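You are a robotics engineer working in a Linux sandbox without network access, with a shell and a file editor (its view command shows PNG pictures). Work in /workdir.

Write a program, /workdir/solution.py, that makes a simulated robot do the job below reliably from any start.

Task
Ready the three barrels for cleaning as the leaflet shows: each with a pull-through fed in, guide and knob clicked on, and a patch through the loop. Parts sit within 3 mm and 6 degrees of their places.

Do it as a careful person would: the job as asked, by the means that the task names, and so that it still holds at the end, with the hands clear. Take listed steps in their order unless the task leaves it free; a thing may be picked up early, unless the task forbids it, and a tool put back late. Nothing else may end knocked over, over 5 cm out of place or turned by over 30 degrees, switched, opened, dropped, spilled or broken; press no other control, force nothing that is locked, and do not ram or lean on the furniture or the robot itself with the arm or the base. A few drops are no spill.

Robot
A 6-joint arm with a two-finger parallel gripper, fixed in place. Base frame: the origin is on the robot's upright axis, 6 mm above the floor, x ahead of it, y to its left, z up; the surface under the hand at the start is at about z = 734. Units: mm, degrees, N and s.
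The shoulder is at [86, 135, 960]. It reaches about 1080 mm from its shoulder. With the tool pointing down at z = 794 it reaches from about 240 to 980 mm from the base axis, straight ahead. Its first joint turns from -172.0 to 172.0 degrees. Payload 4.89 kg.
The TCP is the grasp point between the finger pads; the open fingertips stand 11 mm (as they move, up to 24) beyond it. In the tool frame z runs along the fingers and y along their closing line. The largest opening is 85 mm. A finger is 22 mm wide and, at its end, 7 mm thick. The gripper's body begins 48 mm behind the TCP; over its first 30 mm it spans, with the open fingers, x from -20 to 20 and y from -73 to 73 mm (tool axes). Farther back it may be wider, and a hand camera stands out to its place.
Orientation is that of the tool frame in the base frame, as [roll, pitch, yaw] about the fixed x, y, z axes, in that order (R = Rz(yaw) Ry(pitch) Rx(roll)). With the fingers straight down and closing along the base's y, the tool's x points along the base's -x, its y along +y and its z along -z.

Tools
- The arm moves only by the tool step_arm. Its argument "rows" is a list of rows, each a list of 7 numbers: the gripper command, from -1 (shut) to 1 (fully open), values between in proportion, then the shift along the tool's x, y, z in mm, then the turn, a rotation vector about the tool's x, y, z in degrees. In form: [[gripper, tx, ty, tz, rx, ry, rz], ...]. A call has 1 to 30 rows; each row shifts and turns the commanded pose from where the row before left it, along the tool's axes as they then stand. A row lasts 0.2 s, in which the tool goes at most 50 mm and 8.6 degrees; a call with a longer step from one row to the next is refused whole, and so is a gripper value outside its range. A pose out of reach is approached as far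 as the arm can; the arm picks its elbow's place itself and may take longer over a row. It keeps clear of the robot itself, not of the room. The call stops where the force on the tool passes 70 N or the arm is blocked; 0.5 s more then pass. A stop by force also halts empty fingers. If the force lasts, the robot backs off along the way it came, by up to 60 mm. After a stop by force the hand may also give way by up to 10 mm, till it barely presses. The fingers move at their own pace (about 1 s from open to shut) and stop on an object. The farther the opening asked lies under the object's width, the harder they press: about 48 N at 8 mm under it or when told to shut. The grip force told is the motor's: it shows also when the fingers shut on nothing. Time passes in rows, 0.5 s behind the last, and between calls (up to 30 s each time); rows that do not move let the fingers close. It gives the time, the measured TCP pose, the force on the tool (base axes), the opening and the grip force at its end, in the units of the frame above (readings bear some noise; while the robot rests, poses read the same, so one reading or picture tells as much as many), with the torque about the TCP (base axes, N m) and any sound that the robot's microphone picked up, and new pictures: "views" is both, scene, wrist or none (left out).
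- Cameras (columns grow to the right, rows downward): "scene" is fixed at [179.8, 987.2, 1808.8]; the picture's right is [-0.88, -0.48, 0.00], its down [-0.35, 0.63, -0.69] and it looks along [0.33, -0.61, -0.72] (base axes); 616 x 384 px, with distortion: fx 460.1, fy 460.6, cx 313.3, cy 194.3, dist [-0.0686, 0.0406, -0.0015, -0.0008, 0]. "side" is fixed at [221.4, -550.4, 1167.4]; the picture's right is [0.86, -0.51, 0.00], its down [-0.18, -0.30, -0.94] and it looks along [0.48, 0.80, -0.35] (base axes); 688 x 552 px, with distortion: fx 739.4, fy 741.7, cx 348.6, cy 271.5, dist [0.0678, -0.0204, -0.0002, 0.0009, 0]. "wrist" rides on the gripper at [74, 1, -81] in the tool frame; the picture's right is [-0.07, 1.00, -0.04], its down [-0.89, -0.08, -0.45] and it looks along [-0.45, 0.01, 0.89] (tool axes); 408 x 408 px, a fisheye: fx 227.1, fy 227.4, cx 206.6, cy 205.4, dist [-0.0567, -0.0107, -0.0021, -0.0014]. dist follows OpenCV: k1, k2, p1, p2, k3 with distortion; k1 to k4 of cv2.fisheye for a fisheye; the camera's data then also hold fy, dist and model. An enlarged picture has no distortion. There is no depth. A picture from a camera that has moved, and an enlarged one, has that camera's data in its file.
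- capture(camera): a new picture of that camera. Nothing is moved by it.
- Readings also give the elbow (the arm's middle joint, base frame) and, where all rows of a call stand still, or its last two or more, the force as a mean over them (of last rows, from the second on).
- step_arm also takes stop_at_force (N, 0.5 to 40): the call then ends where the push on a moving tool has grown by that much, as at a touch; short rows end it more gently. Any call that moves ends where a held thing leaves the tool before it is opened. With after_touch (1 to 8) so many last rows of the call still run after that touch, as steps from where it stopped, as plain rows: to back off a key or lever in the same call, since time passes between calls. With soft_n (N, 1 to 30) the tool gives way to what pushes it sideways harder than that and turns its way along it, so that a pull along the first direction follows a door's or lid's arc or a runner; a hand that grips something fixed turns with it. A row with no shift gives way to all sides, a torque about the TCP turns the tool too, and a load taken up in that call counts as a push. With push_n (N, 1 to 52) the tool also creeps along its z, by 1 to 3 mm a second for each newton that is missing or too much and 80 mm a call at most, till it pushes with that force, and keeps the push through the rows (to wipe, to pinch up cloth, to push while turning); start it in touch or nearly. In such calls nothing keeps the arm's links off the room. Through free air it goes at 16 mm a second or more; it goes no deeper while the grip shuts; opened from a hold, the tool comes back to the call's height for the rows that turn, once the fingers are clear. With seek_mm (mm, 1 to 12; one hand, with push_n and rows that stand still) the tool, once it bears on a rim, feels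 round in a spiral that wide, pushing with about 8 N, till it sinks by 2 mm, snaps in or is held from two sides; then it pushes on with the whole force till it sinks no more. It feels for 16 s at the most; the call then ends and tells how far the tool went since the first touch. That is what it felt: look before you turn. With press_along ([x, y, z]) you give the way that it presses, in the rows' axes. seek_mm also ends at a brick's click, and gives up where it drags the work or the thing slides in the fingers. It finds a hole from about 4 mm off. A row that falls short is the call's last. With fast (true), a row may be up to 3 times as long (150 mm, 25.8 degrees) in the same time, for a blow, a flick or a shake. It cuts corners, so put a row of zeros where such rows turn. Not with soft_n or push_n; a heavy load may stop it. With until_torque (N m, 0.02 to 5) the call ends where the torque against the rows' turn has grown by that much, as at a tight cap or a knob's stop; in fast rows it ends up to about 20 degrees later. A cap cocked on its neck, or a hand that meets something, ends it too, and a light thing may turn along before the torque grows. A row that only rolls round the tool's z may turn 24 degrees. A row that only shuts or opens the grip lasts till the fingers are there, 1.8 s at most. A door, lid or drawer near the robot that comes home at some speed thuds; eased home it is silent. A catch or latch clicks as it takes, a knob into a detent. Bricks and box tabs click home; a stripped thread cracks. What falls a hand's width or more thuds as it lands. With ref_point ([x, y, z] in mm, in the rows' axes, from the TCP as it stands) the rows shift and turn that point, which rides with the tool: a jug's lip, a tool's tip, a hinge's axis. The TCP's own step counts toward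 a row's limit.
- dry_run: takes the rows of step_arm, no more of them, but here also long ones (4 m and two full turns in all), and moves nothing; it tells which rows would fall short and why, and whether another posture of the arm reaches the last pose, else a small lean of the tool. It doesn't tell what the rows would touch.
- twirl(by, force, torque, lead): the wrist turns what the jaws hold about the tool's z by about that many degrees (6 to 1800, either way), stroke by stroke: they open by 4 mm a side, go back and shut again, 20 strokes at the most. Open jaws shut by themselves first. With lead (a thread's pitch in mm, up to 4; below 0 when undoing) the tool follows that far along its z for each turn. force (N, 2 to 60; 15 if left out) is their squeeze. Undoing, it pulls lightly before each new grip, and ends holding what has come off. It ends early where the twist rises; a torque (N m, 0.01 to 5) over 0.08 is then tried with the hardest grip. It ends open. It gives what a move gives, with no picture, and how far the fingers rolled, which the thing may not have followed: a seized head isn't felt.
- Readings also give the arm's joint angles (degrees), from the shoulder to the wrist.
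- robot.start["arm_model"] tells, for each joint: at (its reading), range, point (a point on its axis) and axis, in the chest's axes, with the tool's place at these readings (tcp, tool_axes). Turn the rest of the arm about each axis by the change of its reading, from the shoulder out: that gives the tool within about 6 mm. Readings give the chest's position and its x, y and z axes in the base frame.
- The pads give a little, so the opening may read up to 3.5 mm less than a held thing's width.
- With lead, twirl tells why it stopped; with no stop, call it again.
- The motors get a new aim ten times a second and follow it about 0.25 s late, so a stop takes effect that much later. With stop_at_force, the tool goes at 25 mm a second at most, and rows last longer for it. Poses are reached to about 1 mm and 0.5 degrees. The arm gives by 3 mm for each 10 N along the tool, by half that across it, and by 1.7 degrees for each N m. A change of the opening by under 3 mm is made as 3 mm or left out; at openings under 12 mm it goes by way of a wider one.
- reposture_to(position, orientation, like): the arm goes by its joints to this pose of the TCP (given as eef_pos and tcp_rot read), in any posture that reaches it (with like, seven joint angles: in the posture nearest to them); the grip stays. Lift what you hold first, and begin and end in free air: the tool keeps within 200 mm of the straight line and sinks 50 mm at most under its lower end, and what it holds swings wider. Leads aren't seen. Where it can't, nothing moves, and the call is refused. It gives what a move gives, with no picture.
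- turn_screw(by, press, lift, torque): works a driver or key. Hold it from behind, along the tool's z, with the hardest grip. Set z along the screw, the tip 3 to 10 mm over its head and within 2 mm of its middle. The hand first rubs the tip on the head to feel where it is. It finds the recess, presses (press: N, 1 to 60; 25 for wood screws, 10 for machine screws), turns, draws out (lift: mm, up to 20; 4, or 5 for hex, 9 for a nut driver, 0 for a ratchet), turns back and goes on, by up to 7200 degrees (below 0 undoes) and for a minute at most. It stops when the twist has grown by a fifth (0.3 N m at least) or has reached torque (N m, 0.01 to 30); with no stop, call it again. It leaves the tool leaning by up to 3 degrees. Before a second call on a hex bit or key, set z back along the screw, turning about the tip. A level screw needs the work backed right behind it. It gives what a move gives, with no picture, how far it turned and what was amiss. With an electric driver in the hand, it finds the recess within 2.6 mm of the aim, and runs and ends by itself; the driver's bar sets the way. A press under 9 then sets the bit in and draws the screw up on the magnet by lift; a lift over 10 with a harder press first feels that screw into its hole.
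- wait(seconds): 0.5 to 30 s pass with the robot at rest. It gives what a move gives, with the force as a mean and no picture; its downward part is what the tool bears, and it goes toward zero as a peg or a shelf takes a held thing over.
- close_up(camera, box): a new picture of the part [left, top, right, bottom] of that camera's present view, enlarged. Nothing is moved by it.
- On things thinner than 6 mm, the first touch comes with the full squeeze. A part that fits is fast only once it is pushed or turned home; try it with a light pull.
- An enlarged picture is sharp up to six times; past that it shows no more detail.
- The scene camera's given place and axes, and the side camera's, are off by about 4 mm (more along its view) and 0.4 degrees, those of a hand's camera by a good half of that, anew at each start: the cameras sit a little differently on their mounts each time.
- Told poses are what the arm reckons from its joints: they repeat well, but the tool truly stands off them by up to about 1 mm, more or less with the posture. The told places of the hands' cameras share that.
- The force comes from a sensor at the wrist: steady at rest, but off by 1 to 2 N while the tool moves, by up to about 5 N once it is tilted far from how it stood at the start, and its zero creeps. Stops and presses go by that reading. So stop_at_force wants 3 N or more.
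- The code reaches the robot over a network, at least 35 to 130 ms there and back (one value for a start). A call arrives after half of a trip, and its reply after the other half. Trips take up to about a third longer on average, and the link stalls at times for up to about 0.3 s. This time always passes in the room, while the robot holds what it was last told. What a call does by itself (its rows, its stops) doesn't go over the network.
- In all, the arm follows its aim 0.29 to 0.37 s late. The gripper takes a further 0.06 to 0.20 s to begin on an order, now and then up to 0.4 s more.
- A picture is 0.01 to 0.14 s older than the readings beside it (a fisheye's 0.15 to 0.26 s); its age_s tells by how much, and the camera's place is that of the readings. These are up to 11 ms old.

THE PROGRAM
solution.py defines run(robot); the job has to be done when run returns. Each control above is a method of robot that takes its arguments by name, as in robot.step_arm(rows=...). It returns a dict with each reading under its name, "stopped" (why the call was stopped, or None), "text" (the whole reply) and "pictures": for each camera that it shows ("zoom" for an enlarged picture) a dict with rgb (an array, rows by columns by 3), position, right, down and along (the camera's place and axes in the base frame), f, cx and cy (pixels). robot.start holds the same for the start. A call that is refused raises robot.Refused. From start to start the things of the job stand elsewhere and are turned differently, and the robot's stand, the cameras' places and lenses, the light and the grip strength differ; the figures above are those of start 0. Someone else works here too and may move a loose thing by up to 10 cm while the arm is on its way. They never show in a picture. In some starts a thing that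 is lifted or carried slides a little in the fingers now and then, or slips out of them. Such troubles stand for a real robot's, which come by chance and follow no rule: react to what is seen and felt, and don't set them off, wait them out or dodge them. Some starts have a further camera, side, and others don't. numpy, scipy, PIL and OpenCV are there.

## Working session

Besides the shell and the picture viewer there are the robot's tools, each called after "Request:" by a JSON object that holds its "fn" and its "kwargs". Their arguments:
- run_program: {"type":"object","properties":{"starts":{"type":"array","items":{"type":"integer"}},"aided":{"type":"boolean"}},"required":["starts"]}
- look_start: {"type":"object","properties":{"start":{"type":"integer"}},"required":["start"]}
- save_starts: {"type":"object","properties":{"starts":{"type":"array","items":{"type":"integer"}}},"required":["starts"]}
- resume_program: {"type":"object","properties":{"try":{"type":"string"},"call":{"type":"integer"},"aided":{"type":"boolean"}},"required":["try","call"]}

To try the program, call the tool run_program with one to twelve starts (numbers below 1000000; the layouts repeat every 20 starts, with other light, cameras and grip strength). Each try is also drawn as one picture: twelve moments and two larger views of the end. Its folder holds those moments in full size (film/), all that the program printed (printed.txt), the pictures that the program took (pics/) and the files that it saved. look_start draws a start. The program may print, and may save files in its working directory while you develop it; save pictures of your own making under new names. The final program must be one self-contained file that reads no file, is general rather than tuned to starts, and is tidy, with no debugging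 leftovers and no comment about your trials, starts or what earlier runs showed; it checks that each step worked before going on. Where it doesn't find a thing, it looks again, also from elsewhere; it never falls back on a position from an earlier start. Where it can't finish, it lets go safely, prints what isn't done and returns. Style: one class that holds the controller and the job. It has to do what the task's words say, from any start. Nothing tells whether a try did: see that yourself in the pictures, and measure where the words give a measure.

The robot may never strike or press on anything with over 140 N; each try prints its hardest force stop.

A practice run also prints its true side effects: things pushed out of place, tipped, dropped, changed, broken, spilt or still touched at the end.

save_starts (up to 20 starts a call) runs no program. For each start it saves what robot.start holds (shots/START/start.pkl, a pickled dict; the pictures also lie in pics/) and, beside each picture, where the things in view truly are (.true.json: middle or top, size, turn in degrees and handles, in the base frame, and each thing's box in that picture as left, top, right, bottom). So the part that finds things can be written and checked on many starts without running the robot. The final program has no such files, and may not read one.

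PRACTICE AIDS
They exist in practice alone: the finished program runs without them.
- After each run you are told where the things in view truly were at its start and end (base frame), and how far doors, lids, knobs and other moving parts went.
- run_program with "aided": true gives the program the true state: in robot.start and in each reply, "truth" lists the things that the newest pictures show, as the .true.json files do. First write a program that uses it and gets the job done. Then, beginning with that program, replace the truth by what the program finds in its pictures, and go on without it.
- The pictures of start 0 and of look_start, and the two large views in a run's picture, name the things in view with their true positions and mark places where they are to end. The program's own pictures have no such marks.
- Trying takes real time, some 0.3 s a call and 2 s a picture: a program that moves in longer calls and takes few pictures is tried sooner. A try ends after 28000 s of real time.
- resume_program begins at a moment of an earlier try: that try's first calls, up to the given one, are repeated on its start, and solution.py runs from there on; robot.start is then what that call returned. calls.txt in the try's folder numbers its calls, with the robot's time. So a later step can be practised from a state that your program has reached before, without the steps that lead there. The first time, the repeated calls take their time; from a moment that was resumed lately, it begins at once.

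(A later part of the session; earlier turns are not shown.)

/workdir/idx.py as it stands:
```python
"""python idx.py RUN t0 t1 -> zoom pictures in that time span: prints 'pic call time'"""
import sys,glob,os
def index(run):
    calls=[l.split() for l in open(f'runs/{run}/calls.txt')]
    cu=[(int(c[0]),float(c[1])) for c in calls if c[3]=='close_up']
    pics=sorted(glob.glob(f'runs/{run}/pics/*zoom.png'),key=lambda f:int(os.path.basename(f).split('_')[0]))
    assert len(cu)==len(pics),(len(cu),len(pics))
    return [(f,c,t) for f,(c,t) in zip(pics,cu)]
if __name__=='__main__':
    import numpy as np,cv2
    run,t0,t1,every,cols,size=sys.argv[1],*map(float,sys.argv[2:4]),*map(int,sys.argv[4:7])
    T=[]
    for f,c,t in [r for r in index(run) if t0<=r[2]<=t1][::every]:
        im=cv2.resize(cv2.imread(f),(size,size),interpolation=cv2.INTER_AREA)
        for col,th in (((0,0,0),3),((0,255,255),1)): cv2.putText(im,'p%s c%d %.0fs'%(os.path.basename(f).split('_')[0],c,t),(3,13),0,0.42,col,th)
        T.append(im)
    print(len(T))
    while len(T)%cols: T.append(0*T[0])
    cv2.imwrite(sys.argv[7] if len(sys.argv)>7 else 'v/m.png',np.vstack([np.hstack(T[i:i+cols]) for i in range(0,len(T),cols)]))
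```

```bash
cd /workdir && cat c4.py replay.py dev.py; ls runs/063_start170 runs/062_start146 | head -30; ls runs/063_start170/pics | wc -l; df -h /workdir
```

```text
from replay import *
def setup(run,kinds):
    s=Replay(run); s.bearings()
    for lane in LANES:
        for k in kinds: s.placed[k,lane]=thing(k,s.goal(k,lane),s.scale)
    return s
def short(P): return '%s %s'%(P[:3,3],turn_vector(P[:3,:3]))
if __name__=='__main__':
    s=setup('063_start170',list(PARTS)[:3]); lane=s.lanes()[0]; s.opening=55
    s.placed['knob',lane]=thing('knob',s.goal('knob',lane),s.scale); out=[]
    for c in (491,509):
        s.goto(c); print(s.follow_stand(lane,MUZZLE_X-10),'neck',s.see_neck(lane),'tilt',tilt_of(s.tool))
        knob = changed(s.placed['knob', lane], pose=s.placed[ROD, lane].pose @ pose(X * (TIP_X - 4) * s.scale))
        drooping = changed(knob, pose=knob.pose @ pose((-4, 0, -3), turn(Y * -14))); v=s.look(points_of(knob),12)
        for g in (knob,drooping):
            for d in (((2,.5,.5),(0,4,2)),((2,2,2),(0,8,8))):
                k=fitted(g,[v],*d); print(c,'%.2f'%k.match,short(inv(s.goal('knob',lane))@k.pose),s.tip_depth(lane,k)); out+=draw([(k,v)],1,'%.2f'%k.match)
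    s.opening=85; V_=[]
    for c in (514,516): s.goto(c); V_.append(s.look(points_of(knob),12))
    k=s.recognise(knob,V_,2.5); print('%.2f'%k.match,short(inv(s.goal('knob',lane))@k.pose),s.tip_depth(lane,k)); out+=draw([(k,v) for v in V_],1)
    del s.placed['knob',lane]; print('known',s.known_already(k))
    show(out,5,320)
    for run,calls in (('063_start165',((1,654),(2,690),(2,768))),('063_start167',((1,696),(1,773),(2,820)))):
        s=setup(run,list(PARTS)[:4]); s.opening=15
        for i,c in calls:
            lane=s.lanes()[i]; s.goto(c); s.follow_stand(lane,CUP_X-10); s.see_loop(lane,(-3,1,5)); E=s.error_of(ROD,lane)
            cen=apply(inv(s.stand.pose)@frame_of(s.placed[ROD,lane]),(159,0,0))-np.array((CUP_X,lane,0))*s.scale
            print(run,c,E[:3,3],'roll %.0f'%roll_of(E),'loop centre vs cup',cen)
"""Replays get_bearings on a try's recorded pictures."""
from off import *
from idx import index
def pic(f):
    d=json.load(open(f[:-4]+'.json')); d['rgb']=np.array(Image.open(f).convert('RGB')); return d
_vo=view_of
def view_of2(p,c,b):
    v=_vo(p,c,b); v.rgb=p['rgb']; return v
import off; off.view_of=view_of2
class Replay(Job):
    def __init__(s,run):
        s.run_=run; s.I=index(run); s.k=0; w=pic(f'runs/{run}/pics/000_wrist.png')
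        st=pickle.load(open('shots/%d/start.pkl'%int(run.split('start')[1]),'rb')); st=dict(st); st['pictures']={'wrist':w}
        super().__init__(Record(start=st,close_up=s.close_up,Refused=KeyError)); s.told=s.mount
    def goto(s,call): s.k=[c for f,c,t in s.I].index(call); s.move()
    def close_up(s,**k):
        p=pic(s.I[s.k][0]); s.k+=1; return {'pictures':{'zoom':p}}
    def move(s,*g,**k):
        if s.k<len(s.I): s.tool=camera_of(pic(s.I[s.k][0]))@inv(s.told)
        s.width=s.opening; return False
    def bearings(s):
        f=f'runs/{s.run_}/bear.pkl'
        if not os.path.exists(f):
            views=s.find_stand(); n=s.k; s.calibrate()
            pickle.dump((n,s.k,s.stand.pose,s.scale,s.mount,s.white),open(f,'wb'))
        n,k,P,sc,s.mount,s.white=L(f); s.stand=None; s.k=n-10; views=s.survey(); s.k=k; s.stand=thing('stand',P,sc)
        return views
def true_things(n):
    T={}
    for f in glob.glob('shots/%d/pics/000_*.true.json'%n):
        for t in json.load(open(f))['things']:
            if 'centre' in t: T[t['name'],tuple(t['centre'])]=np.array(t['centre'])
    return [(k[0],v) for k,v in T.items()]
NAMES={'barrel':'pistol barrel','pull-through':'pull-through','guide':'bore guide','knob':'pull knob','patch':'rolled patch'}
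if __name__=='__main__':
    run=sys.argv[1]; s=Replay(run); views=s.bearings(); s.find_leaflet(views); s.take_stock(PARTS,views); T=true_things(int(run.split('start')[1]))
    out=[run+' stand %s %.3f'%(s.stand.pose[:3,3],s.scale)+" leaflet %s"%[round(l.match,2) for l in s.leaflets]]
    for p in s.loose:
        e=min([norm(p.pose[:3,3]-c) for n,c in T if n==NAMES[p.kind]]+[999])
        if p.kind=='patch' or not p.sure or e>25: out.append('   %s %s h %.0f up %.2f m %.2f sc %.2f sure %d rank %d err %.0f'%(p.kind,p.pose[:3,3].round(),p.pose[2,3]-s.table,abs(p.pose[2,0]),p.match,p.score,p.sure,p.rank,e))
    lite=lambda t:(t.kind,t.pose,t.scale)
    pickle.dump([lite(p) for p in s.loose],open(f'runs/{run}/loose.pkl','wb'))
    print('\n'.join(out),len(s.loose))


# ================================================================ development harness
import pickle, time, traceback, os
np.set_printoptions(precision=1, suppress=True, linewidth=200)
NAMES={'stand':'cleaning stand','barrel':'pistol barrel','pull-through':'pull-through','guide':'bore guide','knob':'pull knob','patch':'rolled patch'}
LOG=open('log.txt','w'); MOV=open('moves.txt','w'); DEV=Record(calls=0,pics=0,truth=None,n=0,clock=0,fits=[],cands=[],rev=[],drop=None)
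def log(*a):
    print('%3d %4.0f'%(DEV.calls,DEV.clock),*a,file=LOG,flush=True)
class Spy:
    def __init__(s,r): s.r=r; s.start=r.start; s.Refused=r.Refused
    def __getattr__(s,n):
        def f(**k):
            o=getattr(s.r,n)(**k); DEV.calls+=1; DEV.clock=o.get('clock',DEV.clock); DEV.last=o
            if o.get('truth'): DEV.truth=o['truth']
            if n=='close_up': DEV.pics+=1
            if 'joint angles' in o:
                T=pose(o['eef_pos'],Rotation.from_euler('xyz',o['tcp_rot'],degrees=True).as_matrix()); a=arm_state(T); j=o['joint angles']
                if abs(a.roll-j[-1])>3 or abs(a.swivel-j[0])>3: log('   IK?',j,a)
            if 'eef_pos' in o: print(DEV.calls,o['eef_pos'],o['tcp_rot'],'F',o.get('mean force',o['force']),'M',o['moment'],'w',o['grip_width'],o['grip_force'],len(k.get('rows',[])),k.get('stop_at_force',''),file=MOV,flush=True)
            if o.get('stopped'): log('   STOP',o['stopped'][:60],'of',len(k.get('rows',[])),o['force'])
            for l in o['text'].split('\n'):
                if 'heard' in l or 'short' in l: log('   ',l[:150],o['force'])
            return o
        return f
_view_of=view_of
def view_of(picture,camera,blockers):
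    v=_view_of(picture,camera,blockers); v.rgb=picture['rgb']; return v
_fit=fit
def fit(sightings,spread):
    q,m=_fit(sightings,spread); DEV.fits.append((m,sightings(q))); return q,m
def sheet(name,pairs):
    ims=[]
    for part,v in pairs:
        im=v.rgb.copy(); p,t=visible_edges(part,v)
        for u in np.rint(project(v,apply(frame_of(part),p))).astype(int): im[u[1],u[0]]=(255,0,255)
        ims.append(cv2.resize(im,(408,408)))
    DEV.n+=1; f='d%03d_%s'%(DEV.n,name)
    if ims: cv2.imwrite(f+'.png',np.hstack(ims)[...,::-1])
    lite=lambda t:(t.kind,t.pose,t.scale)
    pickle.dump([(lite(p),dict(rgb=cv2.imencode('.png',v.rgb)[1],f=v.f,cx=v.centre[0],cy=v.centre[1]),v.camera,[lite(b)+(2*b.shape.solids[b.kind=='hand'].frame[1,3]-7.5,) for b in v.blockers if b.name is not p.name]) for p,v in pairs],open(f+'.pkl','wb'))
    return f
def err(p):
    T=[t for t in DEV.truth or [] if t['name']==NAMES[p.kind]]
    if not T: return ''
    c=apply(frame_of(p),{'barrel':(0,0,-5),'pull-through':(18,0,0),'stand':(0,0,24.5)}.get(p.kind,(0,0,0)))
    return 'err %s'%min((c-t['centre'] for t in T),key=norm)
def short(P): return '%s %s'%(P[:3,3],turn_vector(P[:3,:3]))
class Dev(Job):
    def find_stand(s):
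        r=super().find_stand(); log('stand',short(s.stand.pose),'%.3f %.2f'%(s.stand.scale,s.stand.match)); return r
    def calibrate(s):
        DEV.fits=[]; m=s.mount
        try: super().calibrate()
        finally: log('calib',short(s.stand.pose),'%.3f'%s.scale,'%.2f %.2f'%(DEV.fits[0][0],max(f[0] for f in DEV.fits[1:])),short(inv(m)@s.mount),err(s.stand),sheet('cal',DEV.fits[0][1]+max(DEV.fits[1:],key=lambda f:f[0])[1]))
    def take_stock(s,kinds,*a,**k):
        super().take_stock(kinds,*a,**k)
        for kind in kinds: log('stock',kind,*['%s %.2f'%(p.pose[:3,3],p.match) for p in s.loose if p.kind==kind])
    def inspect(s,part,*a,**k):
        DEV.fits=[]; r=super().inspect(part,*a,**k); m,pr=max(DEV.fits,key=lambda f:f[0]); p=r or (pr[0][0] if pr else part)
        log('glance' if k.get('afar') else 'inspect',part.kind,p.pose[:3,3],'%.2f/%d'%(r.match if r else -m,len(DEV.fits)),'by',short(inv(part.pose)@p.pose),err(p),sheet('ins',pr)); return r
    def follow_stand(s,lane,x):
        DEV.fits=[]; P=s.stand.pose; r=super().follow_stand(lane,x)
        log(' lane',r,*['%.2f'%f[0] for f in DEV.fits],short(inv(P)@s.stand.pose),*(['barrel',(inv(s.goal('barrel',lane))@s.placed['barrel',lane].pose)[:2,3]] if ('barrel',lane) in s.placed else []),sheet('lane',sum((f[1] for f in DEV.fits[-2:]),[]))); return r
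    def see_rod(s,lane,low,*a):
        DEV.fits=[]; r=super().see_rod(lane,low,*a); m,pr=max(DEV.fits,key=lambda f:f[0]); E=s.error_of(ROD,lane)
        log(' tip' if low<0 else ' loop',r,'%.2f'%m,E[:3,3],'roll %.0f'%roll_of(E),err(s.placed[ROD,lane]),'knob %s'%(inv(s.goal('knob',lane))@s.carried(s.tool).pose)[:3,3] if s.held else '',sheet('rod',pr)); return r
    def see_neck(s,lane):
        r=super().see_neck(lane); log(' neck %.1f'%r,err(s.placed[ROD,lane]),'knob %s'%(inv(s.goal('knob',lane))@s.carried(s.tool).pose)[:3,3] if s.held else ''); return r
    def see_knob(s,lane):
        r=super().see_knob(lane); log(' knob depth %.1f'%r,'%.2f'%s.placed['knob',lane].match,short(s.error_of('knob',lane))); return r
    def knob_aside(s,lane):
        DEV.fits=[]; r=super().knob_aside(lane); log('ASIDE',lane,'%.2f'%r,'m %.2f'%DEV.fits[0][0],'bore %.2f'%(inv(s.nominal('knob',lane))@s.goal('knob',lane))[1,3],'tilt %.0f'%tilt_of(s.tool),err(DEV.fits[0][1][0][0]),sheet('aside',DEV.fits[0][1])); return r
    def review(s):
        DEV.rev=[]; n=len(s.done); super().review(); log('REVIEW',n,'->',len(s.done),*['%d/%.1f'%(100*a,b) for a,b in DEV.rev])
    def lay_open(s,part): log(' lay_open'); return super().lay_open(part)
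    def report(s,m): log('MISHAP',m); print(DEV.calls,m)
    def confirm(s,kind,lane):
        super().confirm(kind,lane); log('AT',kind,lane,short(s.error_of(kind,lane)))
    def see_held(s,in_hand,*a):
        DEV.fits=[]; R=super().see_held(in_hand,*a); r=R.in_hand; wide=a[0][0]>1
        log(' wide' if wide else ' held','%.2f'%R.match,'SLID' if R.moved and a[0][1]>1 else '','w',s.width,(r-in_hand)[:3,3],turn_vector(r[:3,:3]@in_hand[:3,:3].T),err(s.carried(s.tool)),'' if wide else sheet('held',DEV.fits[0][1])); return R
    def plan_grasp(s,part,goal,**k):
        t=time.process_time(); g=super().plan_grasp(part,goal,**k)
        if g is None: log(' no grasp for roll %.0f -> %.0f  %.1fs'%(roll_of(part.pose),roll_of(goal),time.process_time()-t)); return g
        r=part.pose@g.on_part; log(' grasp','skew %.1f'%g.skew if g.skew else '',(inv(r)@part.pose)[:3,3],'tilt %.0f j6 %.0f room %.1f open %.0f back %.1f roll %.0f -> %.0f  %.1fs'%(tilt_of(r),arm_state(r).roll,s.room(r,g.opening),g.opening,g.back,roll_of(part.pose),roll_of(goal),time.process_time()-t)); return g
    def install(s,kind,lane):
        log('=====',kind,lane)
        lite=lambda t:(t.kind,t.pose,t.scale)
        pickle.dump(dict(mount=s.mount,white=s.white,opening=s.opening,lens=s.lens,stand=lite(s.stand),loose=[lite(p) for p in s.loose],placed={k:lite(p) for k,p in s.placed.items()},done=s.done,laid_out=[lite(p) for p in s.laid_out]),open('state%d.pkl'%DEV.calls,'wb'))
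        return super().install(kind,lane)
def resumed(robot,path):
    S=pickle.load(open('/workdir/runs/'+path,'rb')); r=Spy(robot); r.start=dict(r.start); r.start['pictures']={'wrist':S['lens']}
    if 'eef_pos' not in r.start: r.start.update({k:v for k,v in r.wait(seconds=0.5).items() if k!='pictures'})
    s=Dev(r); s.mount,s.white,s.opening=S['mount'],S['white'],S['opening']
    s.stand=thing(*S['stand']); s.loose=[changed(thing(*p),match=.8) for p in S['loose']]; s.placed={k:thing(*p) for k,p in S['placed'].items()}
    s.done=S.get('done',set(s.placed)); import glob; d=os.path.dirname('/workdir/runs/'+path)
    s.laid_out=[thing(*p) for p in S.get('laid_out') or pickle.load(open(min(glob.glob(d+'/state*'),key=lambda f:int(f.split('state')[1][:-4])),'rb'))['loose']]
    for p in s.loose: p.rank=-s.astray(p)
    return s
def truth(s,*kinds):
    s.robot.capture(camera='scene')
    return [np.array([*t['centre'],t['turn'] if 'turn' in t else 0]) for k in kinds for t in DEV.truth if t['name']==NAMES[k]]
def main(robot):
    s=Dev(Spy(robot)); s.run(); final(s)
def final(s):
    for lane in s.lanes():
        k=s.inspect(s.placed['knob',lane]); log('END',lane,(inv(s.nominal('knob',lane))@k.pose)[:3,3])
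def run(robot):
    t=time.time()
    try: main(robot)
    except Exception as e: log(traceback.format_exc()); print('EXC',repr(e))
    print('calls',DEV.calls,'pics',DEV.pics,'real %.0f cpu %.0f'%(time.time()-t,time.process_time()))
runs/062_start146:

runs/063_start170:
bear.pkl
calls.txt
film
film.png
loose.pkl
pics
printed.txt
solution.py
1186
Filesystem      Size  Used Avail Use% Mounted on
/dev/vda        252G  4.9G   77G   6% /
```

```bash
cd /workdir && sed -n 560,1080p src/e_job.py
```

```text
            if bite < 0.5 or (tool @ self.mount)[2, 3] < floor + 55:
                continue
            room = min(self.room(tool, opening), clearance(self.leaflets, points_of(hand(tool, opening))).min() + 4)
            cost += 4 * back + 4 * max(6 - room, 0) + 3 * (12 - gap)
            tips = fingertips(tool, opening)
            cost += sum(2 * max(20 - norm(tips - spot, axis=1).min(), 0) for spot in part.bad_spots)
            if room > 0.5 and not (best and cost > best.cost):
                if self.tool_for(goal, inv(tool) @ part.pose, hold.width, part.kind != 'barrel', 1) is not None:
                    best = changed(hold, cost=cost, on_part=inv(part.pose) @ tool,
                                   opening=opening, back=back, bite=bite)
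        return best

    def pick(self, part, grasp):
        """Take the part, with a last look from just over it, and lift it. Near the ground the fingers feel for that."""
        part.bad_spots += tuple(fingertips(part.pose @ grasp.on_part, grasp.opening))
        self.travel(part.pose @ grasp.on_part @ pose(-Z * 65), grasp.opening)
        views = self.look_along(part)
        if views and fitted(part, views, 1, (2, 0.5, 0.5)).match < FAIR_MATCH:
            raise Mishap(f'the {part.kind} has moved')
        part = fitted(part, views + part.views, 0.7, (part.kind == 'barrel', 0.3, 0.5))
        tool = part.pose @ grasp.on_part
        if grasp.back > 3:
            self.descend(tool @ pose(-Z * 2.5))
            if self.press(3, grasp.back):
                self.move(self.tool @ pose(Z * (fingertip(grasp.opening) - fingertip(grasp.width) - 1.3)))
        else:
            self.descend(tool, 3.5 - grasp.back)
        self.set_fingers(grasp.squeeze)
        if self.width > grasp.width + 1:
            self.set_fingers(grasp.opening)
            self.move(self.tool @ pose(-Z * 2), rest=2)
            self.set_fingers(grasp.squeeze)
        if not (self.gripping and PARTS[part.kind].width * self.scale - 4 < self.width < grasp.width + 2):
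            raise Mishap(f'the fingers missed the {part.kind}')
        self.held = changed(part, in_hand=inv(self.tool) @ part.pose, grip=grasp.at[0, 3], slid=False, bad_spots=())
        if not grasp.skew:
            in_hand = centred(self.held.in_hand, self.held.grip)
            still, pushed = (self.see_held(in_hand, *doubt) for doubt in (((0.5, 0.4), 0.25), ((4, 0.8), 4)))
            self.follow_held(pushed if pushed.match > still.match + 0.15 else still)
        way_out = self.way_out()
        self.move(*(shifted(self.tool, way_out + Z * rise) for rise in (2, 25)[not way_out.any():]), step=8)

    def way_out(self):
        """The least shift along the ground from where the hand and its part rise without lifting another part."""
        def room(shift):
            others = self.things() if shift.any() else self.parts()
            way = (shift + np.outer(range(6, 36, 4), Z))[:, None]
            return min([clearance(others, points_of(part) + way, 1).min() for part in moving] +
                       [clearance(moving, points_of(other) - way, 3).min() - 2 for other in others])

        moving = self.carried(self.tool), hand(self.tool, self.width)
        shifts = [heading(degrees) * length for length in (3, 6, 10, 15) for degrees in range(0, 360, 45)]
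        return 0 * X if room(0 * X) > 0 else max([0 * X] + shifts, key=room)

    def release(self):
        """Open the fingers a little, and draw them off the part."""
        part, self.held = self.carried(self.tool), None
        self.set_fingers(self.width + 12)
        self.move(self.tool @ pose(-Z * 30), step=15)
        return part

    def aim(self, goal):
        """The tool pose that brings the held part to the goal."""
        tool = self.tool_for(goal, self.held.in_hand, self.width, self.held.kind != 'barrel')
        if tool is None:
            raise Mishap(f'the {self.held.kind} cannot be put in place as it is held')
        return tool

    def lower(self, goal, over, nudges=NUDGES):
        """Lower the held part to its goal, feeling about where it lands too high. Tells whether it got there."""
        self.travel(self.aim(goal))
        self.check_held()
        self.move(shifted(self.aim(goal), Z * (over + 4)), step=8, rest=2, touch=6)
        for nudge in nudges:
            self.check_held()
            tool = shifted(self.aim(goal), axes_along(np.cross(self.tool[:3, 1], Z))[:, :2] @ nudge)
            self.settle(shifted(tool, Z * over))
            if not self.move(shifted(tool, Z * 2), step=3, touch=6):
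                self.move(shifted(self.tool, Z * (tool[2, 3] - self.tool[2, 3])), step=1, rest=2, touch=6)
            self.check_held(swing=0)
            if self.carried(self.tool).pose[2, 3] < goal[2, 3] + 3:
                return True
            self.move(shifted(self.tool, Z * (tool[2, 3] + over - self.tool[2, 3])), step=8)
        return False

    def set_down(self, place):
        """Leave the held part at a place off the stand, or else where it came from, lowering it till it bears."""
        tool = self.tool_for(place, self.held.in_hand, self.width, self.held.kind != 'barrel')
        if tool is None:
            tool = self.held.pose @ inv(self.held.in_hand)
        self.travel(tool)
        if not self.move(shifted(tool, Z * 8), step=8, touch=6):
            self.move(shifted(tool, -Z * 8), step=2, touch=5)
        self.loose.append(self.release())

    def astray(self, part):
        """Whether a part lies, or lay when it was taken, elsewhere than any was laid out."""
        return all(norm((part.pose - other.pose)[:3, 3]) > 5 for other in self.laid_out)

    def vacant(self, kind, *offsets):
        """The nearest free pose of those so far along their axes from where parts of a kind were laid out."""
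        spots = [part.pose @ pose(X * offset) for part in self.laid_out if part.kind == kind for offset in offsets]
        if not spots:
            raise Mishap('no free place is known')
        spots.sort(key=lambda spot: norm(spot[:3, 3] - SHOULDER))
        return max(spots, key=lambda spot: clearance(self.things(), spot[None, :3, 3], 18 if kind == ROD else 32)[0])

    def open_place(self, part):
        """Where a part is easy to grip: a long one on its own rack, a short one on the barrels', standing or lying."""
        if part.kind == 'barrel':
            return self.vacant('barrel', 0)
        if part.kind == ROD:
            place = self.vacant(ROD, 0)
        else:
            spot, standing = self.vacant('barrel', -20, 25), abs(part.pose[2, 0]) > 0.7
            height = self.table + RACK_TOP + (part.shape.high[0 if standing else 1] - 1) * self.scale
            place = pose((*spot[:2, 3], height), UPRIGHT if standing else axes_along(spot[:3, 0] * (1, 1, 0)))
        return place if place[:3, 0] @ part.pose[:3, 0] > 0 else place @ pose(axes=turn(Z * 180))

    def lay_open(self, part):
        """Move a part into the open, by any grasp that there is room for."""
        place = self.open_place(part)
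        grasp = self.plan_grasp(part, place, anyhow=part.kind != 'barrel')
        if not grasp and part.kind == 'barrel':
            return self.right_barrel(part)
        if not grasp:
            raise Mishap(f'the {part.kind} lies where it cannot be gripped')
        self.pick(part, grasp)
        self.held.rank = -1
        self.set_down(place)

    def right_barrel(self, barrel):
        """Rest a barrel aslant in the nearest pocket, where it lies on its side and one grip cannot turn it up."""
        lane, roll = self.lanes()[-1], abs(roll_of(barrel.pose))
        in_pocket = norm(barrel.pose[:3, 3] - self.goal('barrel', lane)[:3, 3]) < 15
        for (lean, offset, height), side in product(CRADLES, (1, -1)):
            block, fork = self.on_stand(POCKET_X, lane - side * offset, height), self.on_stand(FORK_X, lane, 44.2)
            rest = rolled(pose(block, axes_along(block - fork)), side * lean)
            rest = rest @ pose(X * (PARTS['barrel'].place[0, 3] - POCKET_X) * self.scale)
            grasp = self.plan_grasp(barrel, rest) if lean < roll + (-8 if in_pocket else 50) else None
            if grasp:
                self.pick(barrel, grasp)
                self.check_lane(lane, POCKET_X, self.aim(rest)[:3, :3])
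                if not self.lower(rest, 16):
                    break
                return self.loose.append(changed(self.release(), rank=-1))
        raise Mishap('the barrel cannot be turned up')

    def fetch(self, kind, goal):
        """Pick up a part of that kind in such a way that it can be put at the goal.

        One that lies awkwardly is laid better first; so is any, every other time, once a step has failed twice.
        """
        detour = self.tries[self.step] in range(3, MOST_TRIES, 2)
        for _ in range(5):
            part = self.find(kind)
            if kind == 'patch' and part.pose[2, 0] < 0:
                part.pose = part.pose @ pose(axes=turn(Z * 180))
            grasp = self.plan_grasp(part, goal)
            awkward = not grasp or grasp.bite < min(3.5, grasp.width - 2) or (detour and self.astray(part))
            detour = False
            try:
                if not awkward:
                    return self.pick(part, grasp)
                self.lay_open(part)
            except Mishap:
                if not self.held:
                    self.loose.append(changed(part, rank=max(part.rank, 0) + 1))
                raise
        raise Mishap(f'the {kind} does not come to lie so that it can be gripped')

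    def line_up(self, goal, offset):
        """Bring the held part to stand so far along its axis from the goal, and give the tool pose for the goal."""
        way = goal[:3, 0] * offset
        self.travel(shifted(self.aim(goal), way))
        self.check_held()
        if self.move(shifted(self.aim(goal), way + 4 * unit(way)), step=8, rest=2, touch=6):
            raise Mishap(f'the {self.held.kind} met something on the way down')
        self.check_held()
        tool = self.aim(goal)
        self.settle(shifted(tool, way))
        return tool

    # ------------------------------------------------------------ the leaflet's steps

    def seat_barrel(self, lane):
        self.check_lane(lane, POCKET_X, self.aim(self.goal('barrel', lane))[:3, :3])
        if not self.lower(self.goal('barrel', lane), 18):
            raise Mishap('the barrel does not go into its pocket')

    def click_guide(self, lane):
        for force, beyond in ((6, 1.5), (12, 3), (20, 4)):
            self.check_lane(lane, 80, self.aim(self.goal('guide', lane))[:3, :3])
            goal = self.goal('guide', lane)
            tool, inward = self.line_up(goal, 15), -goal[:3, 0]
            self.move(shifted(tool, inward * beyond), step=1.5, rest=2, touch=force)
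            if self.snapped or self.move(shifted(tool, -inward * 18), step=2, touch=4):
                return self.move(tool, step=1.5)
        raise Mishap('the guide does not click on')

    def first_stroke(self, lane):
        """Where a pull-through is when it has gone in so far that the fingers come to the guide."""
        return self.bore(lane, FUNNEL_X - PARTS[ROD].grips[0]) @ pose(X * 15)

    def start_rod(self, lane):
        self.check_lane(lane, 90, self.aim(self.first_stroke(lane))[:3, :3])
        tool = self.line_up(self.first_stroke(lane), (PARTS[ROD].grips[0] - TIP_X) * self.scale - 11)
        if self.held.slid:
            raise Mishap('the pull-through has slid in the fingers')
        start = self.tool
        if self.move(tool, step=5, touch=3.5) and norm((self.tool - tool)[:3, 3]) > 25:
            self.move(start, step=10)
            raise Mishap('the pull-through does not go into the bore')
        self.follow_stand(lane, 75)

    def feed_rod(self, lane):
        """Push the pull-through home by the end of its loop, so that it finds its own way through the bore.

        It sags while it stands far out, so the fingers rise at first. Where it binds, they back off to free it.
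        """
        def pusher(along):
            sag = 0.22 * max(along / self.scale - 115, 0)
            behind = pose((END_X * self.scale + 11 + along, 0, fingertip(0) - 7 - sag), turn(Z * 180) @ DOWN)
            return about_axis(self.goal(ROD, lane), behind)

        along = self.error_of(ROD, lane)[0, 3] + 8
        if along < 20:
            return self.centre_loop(lane, 0)
        self.check_lane(lane, CUP_X - 20, pusher(0)[:3, :3], 0)
        self.travel(pusher(along))
        self.descend(pusher(along))
        for _ in range(9):
            before = self.stand.pose
            bound = self.move(pusher(max(along - 30, 0)), step=4, rest=1, touch=3.5)
            if not self.follow_stand(lane, CUP_X - 40):
                break
            along = (inv(self.tool) @ pusher(0))[0, 3]
            self.placed[ROD, lane].pose = self.goal(ROD, lane) @ pose(X * along)
            if along < 4:
                break
            if bound or norm((self.stand.pose - before)[:3, 3]) > 3:
                self.move(self.tool @ pose(-X * 4))
        self.move(self.tool @ pose(-X * 4), self.tool @ pose((-4, 0, -30)), step=10)
        if along >= 4:
            raise Mishap('the pull-through sticks in the bore')
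        self.centre_loop(lane, 0)

    def lose_rod(self, lane):
        """Have a pull-through that is not where it should be pushed in anew, from as far out as it can be."""
        self.placed[ROD, lane].pose = self.first_stroke(lane)
        raise Mishap('the loop is not over the cup')

    def centre_loop(self, lane, offset):
        """Take the pull-through by its crimp, and shift and roll it till its loop lies open over the cup.

        As far as the guide covers the crimp, the fingers take the loop instead.
        """
        crimp = pose((LOOP_X * self.scale - 11, 0, 18), DOWN)
        nearest = (FUNNEL_X - PARTS[ROD].place[0, 3] - LOOP_X) * self.scale + 22.8
        self.check_lane(lane, CUP_X - 10, about_axis(self.goal(ROD, lane), crimp)[:3, :3], ROD_OPENING)
        goal = self.goal(ROD, lane)
        towards_robot = 38 * np.sign((goal[:3, 3] - SHOULDER) @ goal[:3, 1])
        for attempt in range(8):
            if not (self.see_loop(lane, (-3, 1, 5)) or self.see_loop(lane, range(-27, 20, 4))):
                self.lose_rod(lane)
            error = self.error_of(ROD, lane)
            roll = (roll_of(error) + 90) % 180 - 90
            if abs(error[0, 3] - offset) < 0.85 + 0.15 * attempt and abs(roll) < 35:
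                return
            upright = inv(goal) @ about_axis(goal, crimp)
            covered = max(nearest - error[0, 3], 0)
            leans = (towards_robot, 0) if roll * towards_robot > 0 else (0, towards_robot)
            leans = leans if abs(roll) >= 35 and covered < 3 else (0, 0)
            here, there = (rolled(goal @ pose(X * (x + covered)), lean) @ upright
                           for x, lean in zip((error[0, 3], offset), leans))
            self.opening = opening = ROD_OPENING + min(covered, 14)
            if attempt == 0:
                self.descend(goal @ pose(X * (error[0, 3] + covered)) @ upright)
            self.settle(here)
            self.set_fingers(0)
            self.settle(there)
            self.set_fingers(opening)
            self.placed[ROD, lane].pose = goal @ pose(X * offset)
            self.move(goal @ pose(X * offset) @ upright, rest=2)
        raise Mishap('the loop does not stay over the cup')

    def hang_knob(self, lane):
        """Push the knob over the tip, weaving so that the tip meets the middle of the hole on the way.

        The pull-through gives way to the push, so the knob is then canted to draw it out again.
        """
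        self.check_lane(lane, MUZZLE_X, self.aim(self.goal('knob', lane))[:3, :3])
        if not self.see_tip(lane):
            self.lose_rod(lane)
        along, aside, _ = self.error_of(ROD, lane)[:3, 3]
        goal = self.goal('knob', lane) @ pose(Y * aside)
        grip = inv(goal) @ self.line_up(goal, -19)
        self.move(*(goal @ pose(X * along + point) @ grip for point in WEAVE), step=1, touch=4)
        for cant, height in ((7.5, -0.3), (9, 0.3), (10, 0)):
            self.move(goal @ pose((10 * self.scale, 0, height)) @ grip, step=1.5, rest=2, touch=4)
            canted = swung(shifted(grip, Z * 0.7), -Y * cant, X * 9) if not self.snapped else grip
            self.move(*(goal @ pose(X * x) @ canted for x in (9 * self.scale, -2)), step=1.5, rest=3)
            if self.see_neck(lane) > FINGER_ROOM - 2 and self.tip_depth(lane, self.carried(self.tool)) > KNOB_DEPTH - 4:
                return
            if cant == 9:
                self.move(goal @ pose(X * -19) @ grip, step=3, rest=2)
                if self.see_tip(lane):
                    raise Mishap('the tip does not go into the knob')

    def tip_depth(self, lane, knob):
        return (inv(self.placed[ROD, lane].pose) @ knob.pose)[0, 3] / self.scale + KNOB_HALF - TIP_X

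    def see_knob(self, lane):
        """Measure a hanging knob, and give how deep the tip sits in it. A poor sight is checked from two more sides."""
        on_tip = self.placed[ROD, lane].pose @ pose(X * (TIP_X - 4) * self.scale)
        level = changed(self.placed['knob', lane], pose=on_tip, sight=Z)
        drooping = changed(level, pose=on_tip @ pose((-4, 0, -3), turn(Y * -14)))
        knob = best_fit([level, drooping], [self.look(points_of(level), 12)], (2, 1.5, 0.5), (0, 4, 2))
        if knob.match < GOOD_MATCH:
            here, opening = self.tool, self.opening
            knob = self.inspect(level, FAIR_MATCH)
            self.travel(here, opening)
        if knob:
            self.placed['knob', lane] = knob
        if not knob or norm((knob.pose - on_tip)[:3, 3]) > 12:
            self.give_up_place('knob', lane)
        return self.tip_depth(lane, knob)

    def click_knob(self, lane):
        """Pinch the knob home: one fingertip bears on the rod behind its tip, the other is behind the knob."""
        side = np.sign((SHOULDER - self.stand.pose[:3, 3]) @ self.stand.pose[:3, 1])
        axes = turn(Y * -5) @ turn(Z * 90 * side) @ DOWN
        for force in (3, 3, 4.5, 4.5, 6, None):
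            over = about_axis(self.goal('knob', lane), pose(Z * 24, axes))
            self.check_lane(lane, MUZZLE_X - 10, over[:3, :3], 55)
            neck, depth = self.see_neck(lane), self.see_knob(lane)
            if self.snapped or (force is None and depth > KNOB_DEPTH - 0.7):
                self.centre_loop(lane, 0)
                return self.centre_knob(lane)
            if neck < FINGER_ROOM:
                self.centre_loop(lane, -2)
            elif force:
                gap = min((neck - 7) / 2, 1.5)
                opening = (NECK_X - TIP_X - depth + 2 * KNOB_HALF) * self.scale + gap + 2
                edge = pose((0, side * opening / 2, fingertip(opening)))
                on_rod = pose((NECK_X * self.scale + gap, 0, 1.5), axes)
                tool = about_axis(self.placed[ROD, lane].pose, on_rod @ inv(edge))
                self.set_fingers(opening)
                self.descend(tool @ pose(-Z * 3))
                if not self.press(force, 9):
                    raise Mishap('the finger does not find the pull-through')
                self.set_fingers(2 * KNOB_HALF * self.scale + 1.5)
                self.move(self.tool @ pose(-Z * 1.5))
                self.set_fingers(self.width + 4)
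                self.move(self.tool @ pose(-Z * 30), step=8)
        raise Mishap('the knob does not click on')

    def knob_aside(self, lane):
        """How far a clicked-on knob is seen to the side of its lane's middle."""
        place = self.nominal('knob', lane)
        knob = changed(self.placed['knob', lane], pose=place)
        knob = fitted(knob, [self.look(points_of(knob), 12)], (1.5, 1.5, 0.5), 0, 0, 0.02)
        return (inv(place) @ knob.pose)[1, 3] if knob.match > FAIR_MATCH else 0

    def centre_knob(self, lane):
        """Take up the sideways play of barrel and pull-through by narrowing the fingers about the knob."""
        width = PARTS['knob'].width * self.scale
        astride = pose(Z * (fingertip(width) - 6), DOWN)
        for allowed in (0.8, 1.1):
            self.check_lane(lane, MUZZLE_X, about_axis(self.nominal('knob', lane), astride)[:3, :3], width + 10)
            if abs(self.knob_aside(lane)) < allowed:
                return
            self.descend(about_axis(self.nominal('knob', lane), astride))
            self.set_fingers(width + 0.5)
            self.set_fingers(width + 10)
            self.move(self.tool @ pose(-Z * 30), step=15)

    def insert_patch(self, lane):
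        self.check_lane(lane, CUP_X - 20, self.aim(self.goal('patch', lane))[:3, :3])
        if not self.lower(self.goal('patch', lane), 36, 2 * NUDGES[:, ::-1]):
            raise Mishap('the patch does not go through the loop into the cup')

    def reopen(self, kind, lane):
        """Count a step as not done, along with those that follow it in its lane."""
        kinds = list(PARTS)
        self.done -= {(later, lane) for later in kinds[kinds.index(kind):]}

    def give_up_place(self, kind, lane):
        self.loose.append(changed(self.placed.pop((kind, lane)), sight=Z, rank=-1, bad_spots=()))
        raise Mishap(f'the {kind} is not at its place')

    def confirm(self, kind, lane):
        """See from two sides that a part sits at its place."""
        part = self.inspect(changed(self.placed[kind, lane], pose=self.goal(kind, lane), sight=Z), FAIR_MATCH)
        if part:
            self.placed[kind, lane] = part
        error = self.error_of(kind, lane)
        askew = norm(turn_vector(error[:3, :3])) if kind == 'barrel' else angle(error[:3, 0], X)
        if not part or norm(error[:3, 3]) > 3 or askew > 6:
            if part and self.snapped and norm(error[:3, 3]) < 12:
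                raise Mishap(f'the {kind} is on, but off its place')
            self.give_up_place(kind, lane)

    def review(self):
        """Look over the stand, and reopen each step whose part no longer shows at its place."""
        inward = heading_of(SHOULDER - self.stand.pose[:3, 3])
        self.check_lane(0, POCKET_X, turn(Z * inward) @ DOWN, 85)
        views = []
        for point in (self.on_stand(x, 0, 40) for x in (115, 0, -110)):
            self.face(point, inward, 24, 230)
            views.append(self.look(point, 85))
        for kind, lane in sorted(self.done):
            part = self.placed[kind, lane]
            seen = fitted(part, showing(views, part), (1.5, 1, 0.5), PARTS[kind].doubt[1])
            if seen.match < GOOD_MATCH or norm((seen.pose - part.pose)[:3, 3]) > 2.5:
                self.reopen(kind, lane)
        self.shaken = False

    # ------------------------------------------------------------ the whole

    def get_bearings(self):
        self.stand, self.loose, told = None, [], self.mount
        views = self.find_stand()
        self.calibrate()
        views = [changed(view, camera=view.camera @ inv(told) @ self.mount) for view in views]
        self.find_leaflet(views)
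        self.take_stock(PARTS, views)
        self.first_views, self.laid_out = views, list(self.loose)

    def clear_feed_line(self, lane):
        """Move any patch that stands in a pull-through's way to where the barrels have lain."""
        for patch in [part for part in self.loose if part.kind == 'patch']:
            x, y, z = apply(inv(frame_of(self.stand)), patch.pose[:3, 3])
            if 160 < x < 440 and abs(y - lane) < (38 if x < 215 else 26) and z > 20:
                self.loose = [part for part in self.loose if part is not patch]
                if patch := self.inspect(patch):
                    self.lay_open(patch)

    def install(self, kind, lane):
        """Fetch a part, put it in its lane and finish it there."""
        put, finish = {'barrel': (self.seat_barrel, None), 'guide': (self.click_guide, None),
                       ROD: (self.start_rod, self.feed_rod), 'knob': (self.hang_knob, self.click_knob),
                       'patch': (self.insert_patch, None)}[kind]
        self.step = kind, lane
        if self.step not in self.placed:
            if kind == ROD:
                self.clear_feed_line(lane)
            if kind == 'patch' or (kind == 'knob' and self.error_of(ROD, lane)[0, 3] > 2):
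                self.feed_rod(lane)
            if kind == 'patch':
                self.centre_knob(lane)
            self.fetch(kind, self.first_stroke(lane) if kind == ROD else self.goal(kind, lane))
            self.clicked.discard(self.step)
            put(lane)
            self.placed[kind, lane] = self.release()
        if finish:
            finish(lane)
        if kind != ROD:
            self.confirm(kind, lane)
        self.done.add((kind, lane))

    def free_hand(self):
        """Put a held part aside, or note that it has fallen; let go of anything else."""
        self.move(rest=3)
        if self.held and self.gripping:
            self.set_down(self.open_place(self.held) if self.astray(self.held) else self.held.pose)
        elif self.held:
            fallen = self.carried(self.tool)
            fallen.pose[2, 3] = self.held.pose[2, 3]
            self.loose.append(changed(fallen, sight=Z, rank=-1, bad_spots=()))
            self.shaken |= self.over_stand(points_of(fallen), 20)
            self.held = None
        elif self.gripping:
            self.set_fingers(min(self.width + 12, 85))

    def attempt(self, action, *arguments):
        """Do something, starting with a free hand. Tells whether it got done."""
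        try:
            if self.held or self.gripping:
                self.free_hand()
            action(*arguments)
            return True
        except (Mishap, self.robot.Refused) as mishap:
            self.report(mishap)
            return False

    def report(self, mishap):
        print(f'Mishap: {mishap}.')

    def withdraw(self):
        self.travel(within_reach(shifted(self.lifted(self.tool), Z * 100), self.tool[:3, 3]), 85)

    def next_step(self):
        """The first open step in the leaflet's order. A failing lane lets the others go first, then drops out."""
        steps = [step for step in product(PARTS, self.lanes()) if step not in self.done]
        hopeless = {lane for kind, lane in steps if self.tries[kind, lane] >= MOST_TRIES}
        return min((step for step in steps if step[1] not in hopeless), default=None,
                   key=lambda step: (list(PARTS).index(step[0]), self.tries[step] // 5))

    def assemble(self):
        while step := self.next_step():
            self.tries[step] += 1
            if not self.attempt(self.install, *step):
                self.attempt(self.free_hand)
            if self.shaken or self.tries[step] % 4 == 0 or not self.next_step():
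                self.attempt(self.review)

    def run(self):
        if any(self.attempt(self.get_bearings) for _ in range(3)):
            self.assemble()
        if not any(self.attempt(self.withdraw) for _ in range(3)):
            print('Not done: the hand is not clear.')
        for kind in PARTS:
            missing = sum((kind, lane) not in self.done for lane in LANES)
            if missing:
                print(f'Not done: {kind} in {missing} of the {len(LANES)} lanes.')


def run(robot):
    Job(robot).run()
```

```bash
cd /workdir && cat idx.py off.py mont.py chk2.py; sed -n 470,520p runs/063_start170/calls.txt | cut -c1-200
```

```text
"""python idx.py RUN t0 t1 -> zoom pictures in that time span: prints 'pic call time'"""
import sys,glob,os
def index(run):
    calls=[l.split() for l in open(f'runs/{run}/calls.txt')]
    cu=[(int(c[0]),float(c[1])) for c in calls if c[3]=='close_up']
    pics=sorted(glob.glob(f'runs/{run}/pics/*zoom.png'),key=lambda f:int(os.path.basename(f).split('_')[0]))
    assert len(cu)==len(pics),(len(cu),len(pics))
    return [(f,c,t) for f,(c,t) in zip(pics,cu)]
if __name__=='__main__':
    import numpy as np,cv2
    run,t0,t1,every,cols,size=sys.argv[1],*map(float,sys.argv[2:4]),*map(int,sys.argv[4:7])
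    T=[]
    for f,c,t in [r for r in index(run) if t0<=r[2]<=t1][::every]:
        im=cv2.resize(cv2.imread(f),(size,size),interpolation=cv2.INTER_AREA)
        for col,th in (((0,0,0),3),((0,255,255),1)): cv2.putText(im,'p%s c%d %.0fs'%(os.path.basename(f).split('_')[0],c,t),(3,13),0,0.42,col,th)
        T.append(im)
    print(len(T))
    while len(T)%cols: T.append(0*T[0])
    cv2.imwrite(sys.argv[7] if len(sys.argv)>7 else 'v/m.png',np.vstack([np.hstack(T[i:i+cols]) for i in range(0,len(T),cols)]))
import pickle, json, time, glob, sys, os
from PIL import Image
for f in sorted(glob.glob('/workdir/src/[a-e]_*.py')): exec(compile(open(f).read(),f,'exec'))
np.set_printoptions(precision=2, suppress=True, linewidth=200)
def L(f): return pickle.load(open(f,'rb'))
def V(f,corr=np.eye(4),w=None):
    z=L(f); tool=pose(z['p'],z['R'])
    v=view_of(z,camera_of(z)@corr,[] if w is None else [hand(tool,w)]); v.rgb=z['rgb']; v.tool=tool; return v
def draw(pairs,k=2,label=None):
    ims={}
    for part,v in pairs:
        key=id(v.tone)
        if key not in ims: ims[key]=cv2.resize(v.rgb if hasattr(v,'rgb') else np.clip(np.exp(v.tone)-50,0,255).astype(np.uint8),None,fx=k,fy=k,interpolation=cv2.INTER_CUBIC)
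        if part is None: continue
        p,t=visible_edges(part,v)
        for u in project(v,apply(frame_of(part),p)): cv2.circle(ims[key],tuple(int(x) for x in np.rint(((u+.5)*k-.5)*16)),16,(255,0,255),-1,cv2.LINE_AA,4)
    out=list(ims.values())
    if label: cv2.putText(out[0],label,(3,16),0,0.55,(255,0,0),2)
    return out
def show(ims,cols=2,size=None):
    size=size or ims[0].shape[1]
    ims=[cv2.resize(i,(size,round(i.shape[0]*size/i.shape[1])),interpolation=cv2.INTER_AREA) for i in ims]
    h=max(i.shape[0] for i in ims); ims=[np.pad(i,((0,h-i.shape[0]),(0,0),(0,0))) for i in ims]
    while len(ims)%cols: ims.append(ims[0]*0)
    Image.fromarray(np.vstack([np.hstack(ims[i:i+cols]) for i in range(0,len(ims),cols)])).save('/workdir/v/m.png')
STARTS=[0,2,3,5,6,8,10,11,14,15,16,19]
def load(f):
    out=[]
    for (kind,P,sc),pic,cam,bl in L(f):
        pic=dict(pic,rgb=cv2.imdecode(pic['rgb'],1))
        blk=[hand(b[1],b[3]) if b[0]=='hand' else thing(*b[:3]) for b in bl]
        v=view_of(pic,cam,blk); v.rgb=pic['rgb']
        out.append((thing(kind,P,sc) if kind in SHAPES else None,v))
    return out
def sequences(kind,pattern='runs/035*'):
    for d in sorted(glob.glob(pattern)):
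        seq=[];k=None
        for l in open(d+'/log.txt'):
            if '=====' in l: k=l.split()[3]
            if ' grasp ' in l or '=====' in l:
                if seq: yield seq
                seq=[]
            if l.rstrip().endswith('_held') and k==kind: seq.append(d+'/'+l.split()[-1]+'.pkl')
        if seq: yield seq
import sys,glob,numpy as np,cv2,os
from PIL import Image
def mont(files,out,cols=4,size=408):
    t=[]
    for f in files:
        im=np.array(Image.open(f).convert('RGB')); h,w=im.shape[:2]; k=size/max(h,w)
        im=cv2.resize(im,(round(w*k),round(h*k)),interpolation=cv2.INTER_AREA if k<1 else cv2.INTER_CUBIC); 
        cv2.putText(im,os.path.basename(f)[:-4],(3,14),0,0.5,(255,255,0),1); t.append(im)
    H=max(i.shape[0] for i in t)
    t=[np.pad(i,((0,H-i.shape[0]),(0,size-i.shape[1]),(0,0))) for i in t]
    while len(t)%cols: t.append(np.zeros_like(t[0]))
    Image.fromarray(np.vstack([np.hstack(t[i:i+cols]) for i in range(0,len(t),cols)])).save(out)
if __name__=='__main__':
    mont(sys.argv[3:],'/workdir/v/m.png',int(sys.argv[1]),int(sys.argv[2]))
"""stdin lines: start, stand x y z yaw, then 15 x (x y z) in the reply's order"""
import sys,json,numpy as np
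K=['b','r','p']*3+['g','k']*3
PL=dict(b=(-17.1,40.95),r=(8.3,45.9),p=(149.5,46.1),g=(86.3,45.9),k=(-150,45.9))
ALL=[]
for l in sys.stdin:
    v=np.array(l.split(),float); n=int(v[0]); c,yaw,P=v[1:4],v[4],v[5:].reshape(15,3)
    T=[t for f in ('wrist','scene') for t in json.load(open('shots/%d/pics/000_%s.true.json'%(n%20,f)))['things'] if t['name']=='cleaning stand']; s=T[0]['size'][0]/347.3
    best=None
    for a in np.radians(yaw+np.linspace(-.5,.5,11)):
        R=np.array([[np.cos(a),-np.sin(a),0],[np.sin(a),np.cos(a),0],[0,0,1]]); Q=(P-c)@R+(0,0,24.5*s)
        lane=np.rint(Q[:,1]/52.9/s); E=Q-s*np.array([(PL[k][0],y*52.9,PL[k][1]) for k,y in zip(K,lane)])
        if best is None or (E**2).sum()<(best**2).sum(): best=E
    ALL.append(best)
    ok=len({(k,y) for k,y in zip(K,lane)})==15 and abs(lane).max()==1
    print(n,'%.3f'%s,ok,*['%s %.1f'%(k,max(np.linalg.norm(e) for e,kk in zip(best,K) if kk==k)) for k in 'bgrkp'],'knobs',*[e.round(1) for e,kk in zip(best,K) if kk=='k'])
A=np.array(ALL)
for k in 'bgrkp':
    E=A[:,[kk==k for kk in K]].reshape(-1,3); print(k,'mean',E.mean(0).round(2),'sd',E.std(0).round(2),'max xy %.1f'%np.linalg.norm(E[:,:2],axis=1).max())
470 650.0 s step_arm
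471 650.1 s close_up
472 650.2 s close_up
473 651.7 s step_arm
474 652.8 s step_arm
475 655.2 s step_arm
476 655.2 s close_up
477 655.5 s close_up
478 656.9 s step_arm
479 656.9 s close_up
480 660.0 s step_arm
481 660.1 s close_up
482 661.2 s step_arm
483 666.4 s step_arm
484 668.6 s step_arm
485 671.7 s step_arm
486 671.7 s close_up
487 673.4 s step_arm
488 674.6 s step_arm
489 675.4 s step_arm
490 679.0 s step_arm
491 679.1 s close_up
492 679.4 s close_up
493 679.5 s close_up
494 681.2 s step_arm
495 685.2 s step_arm
496 686.2 s step_arm
497 687.3 s step_arm
498 688.5 s step_arm
499 689.9 s step_arm
500 691.4 s step_arm
501 692.8 s step_arm
502 694.2 s step_arm
503 695.6 s step_arm
504 696.5 s step_arm
505 697.7 s step_arm
506 699.1 s step_arm
507 699.9 s step_arm
508 702.1 s step_arm
509 702.2 s close_up
510 702.5 s close_up
511 702.6 s close_up
512 703.9 s step_arm
513 707.3 s step_arm
514 707.4 s close_up
515 712.6 s step_arm
516 712.7 s close_up
517 717.5 s step_arm
518 717.6 s close_up
519 719.6 s step_arm
520 719.7 s close_up
```

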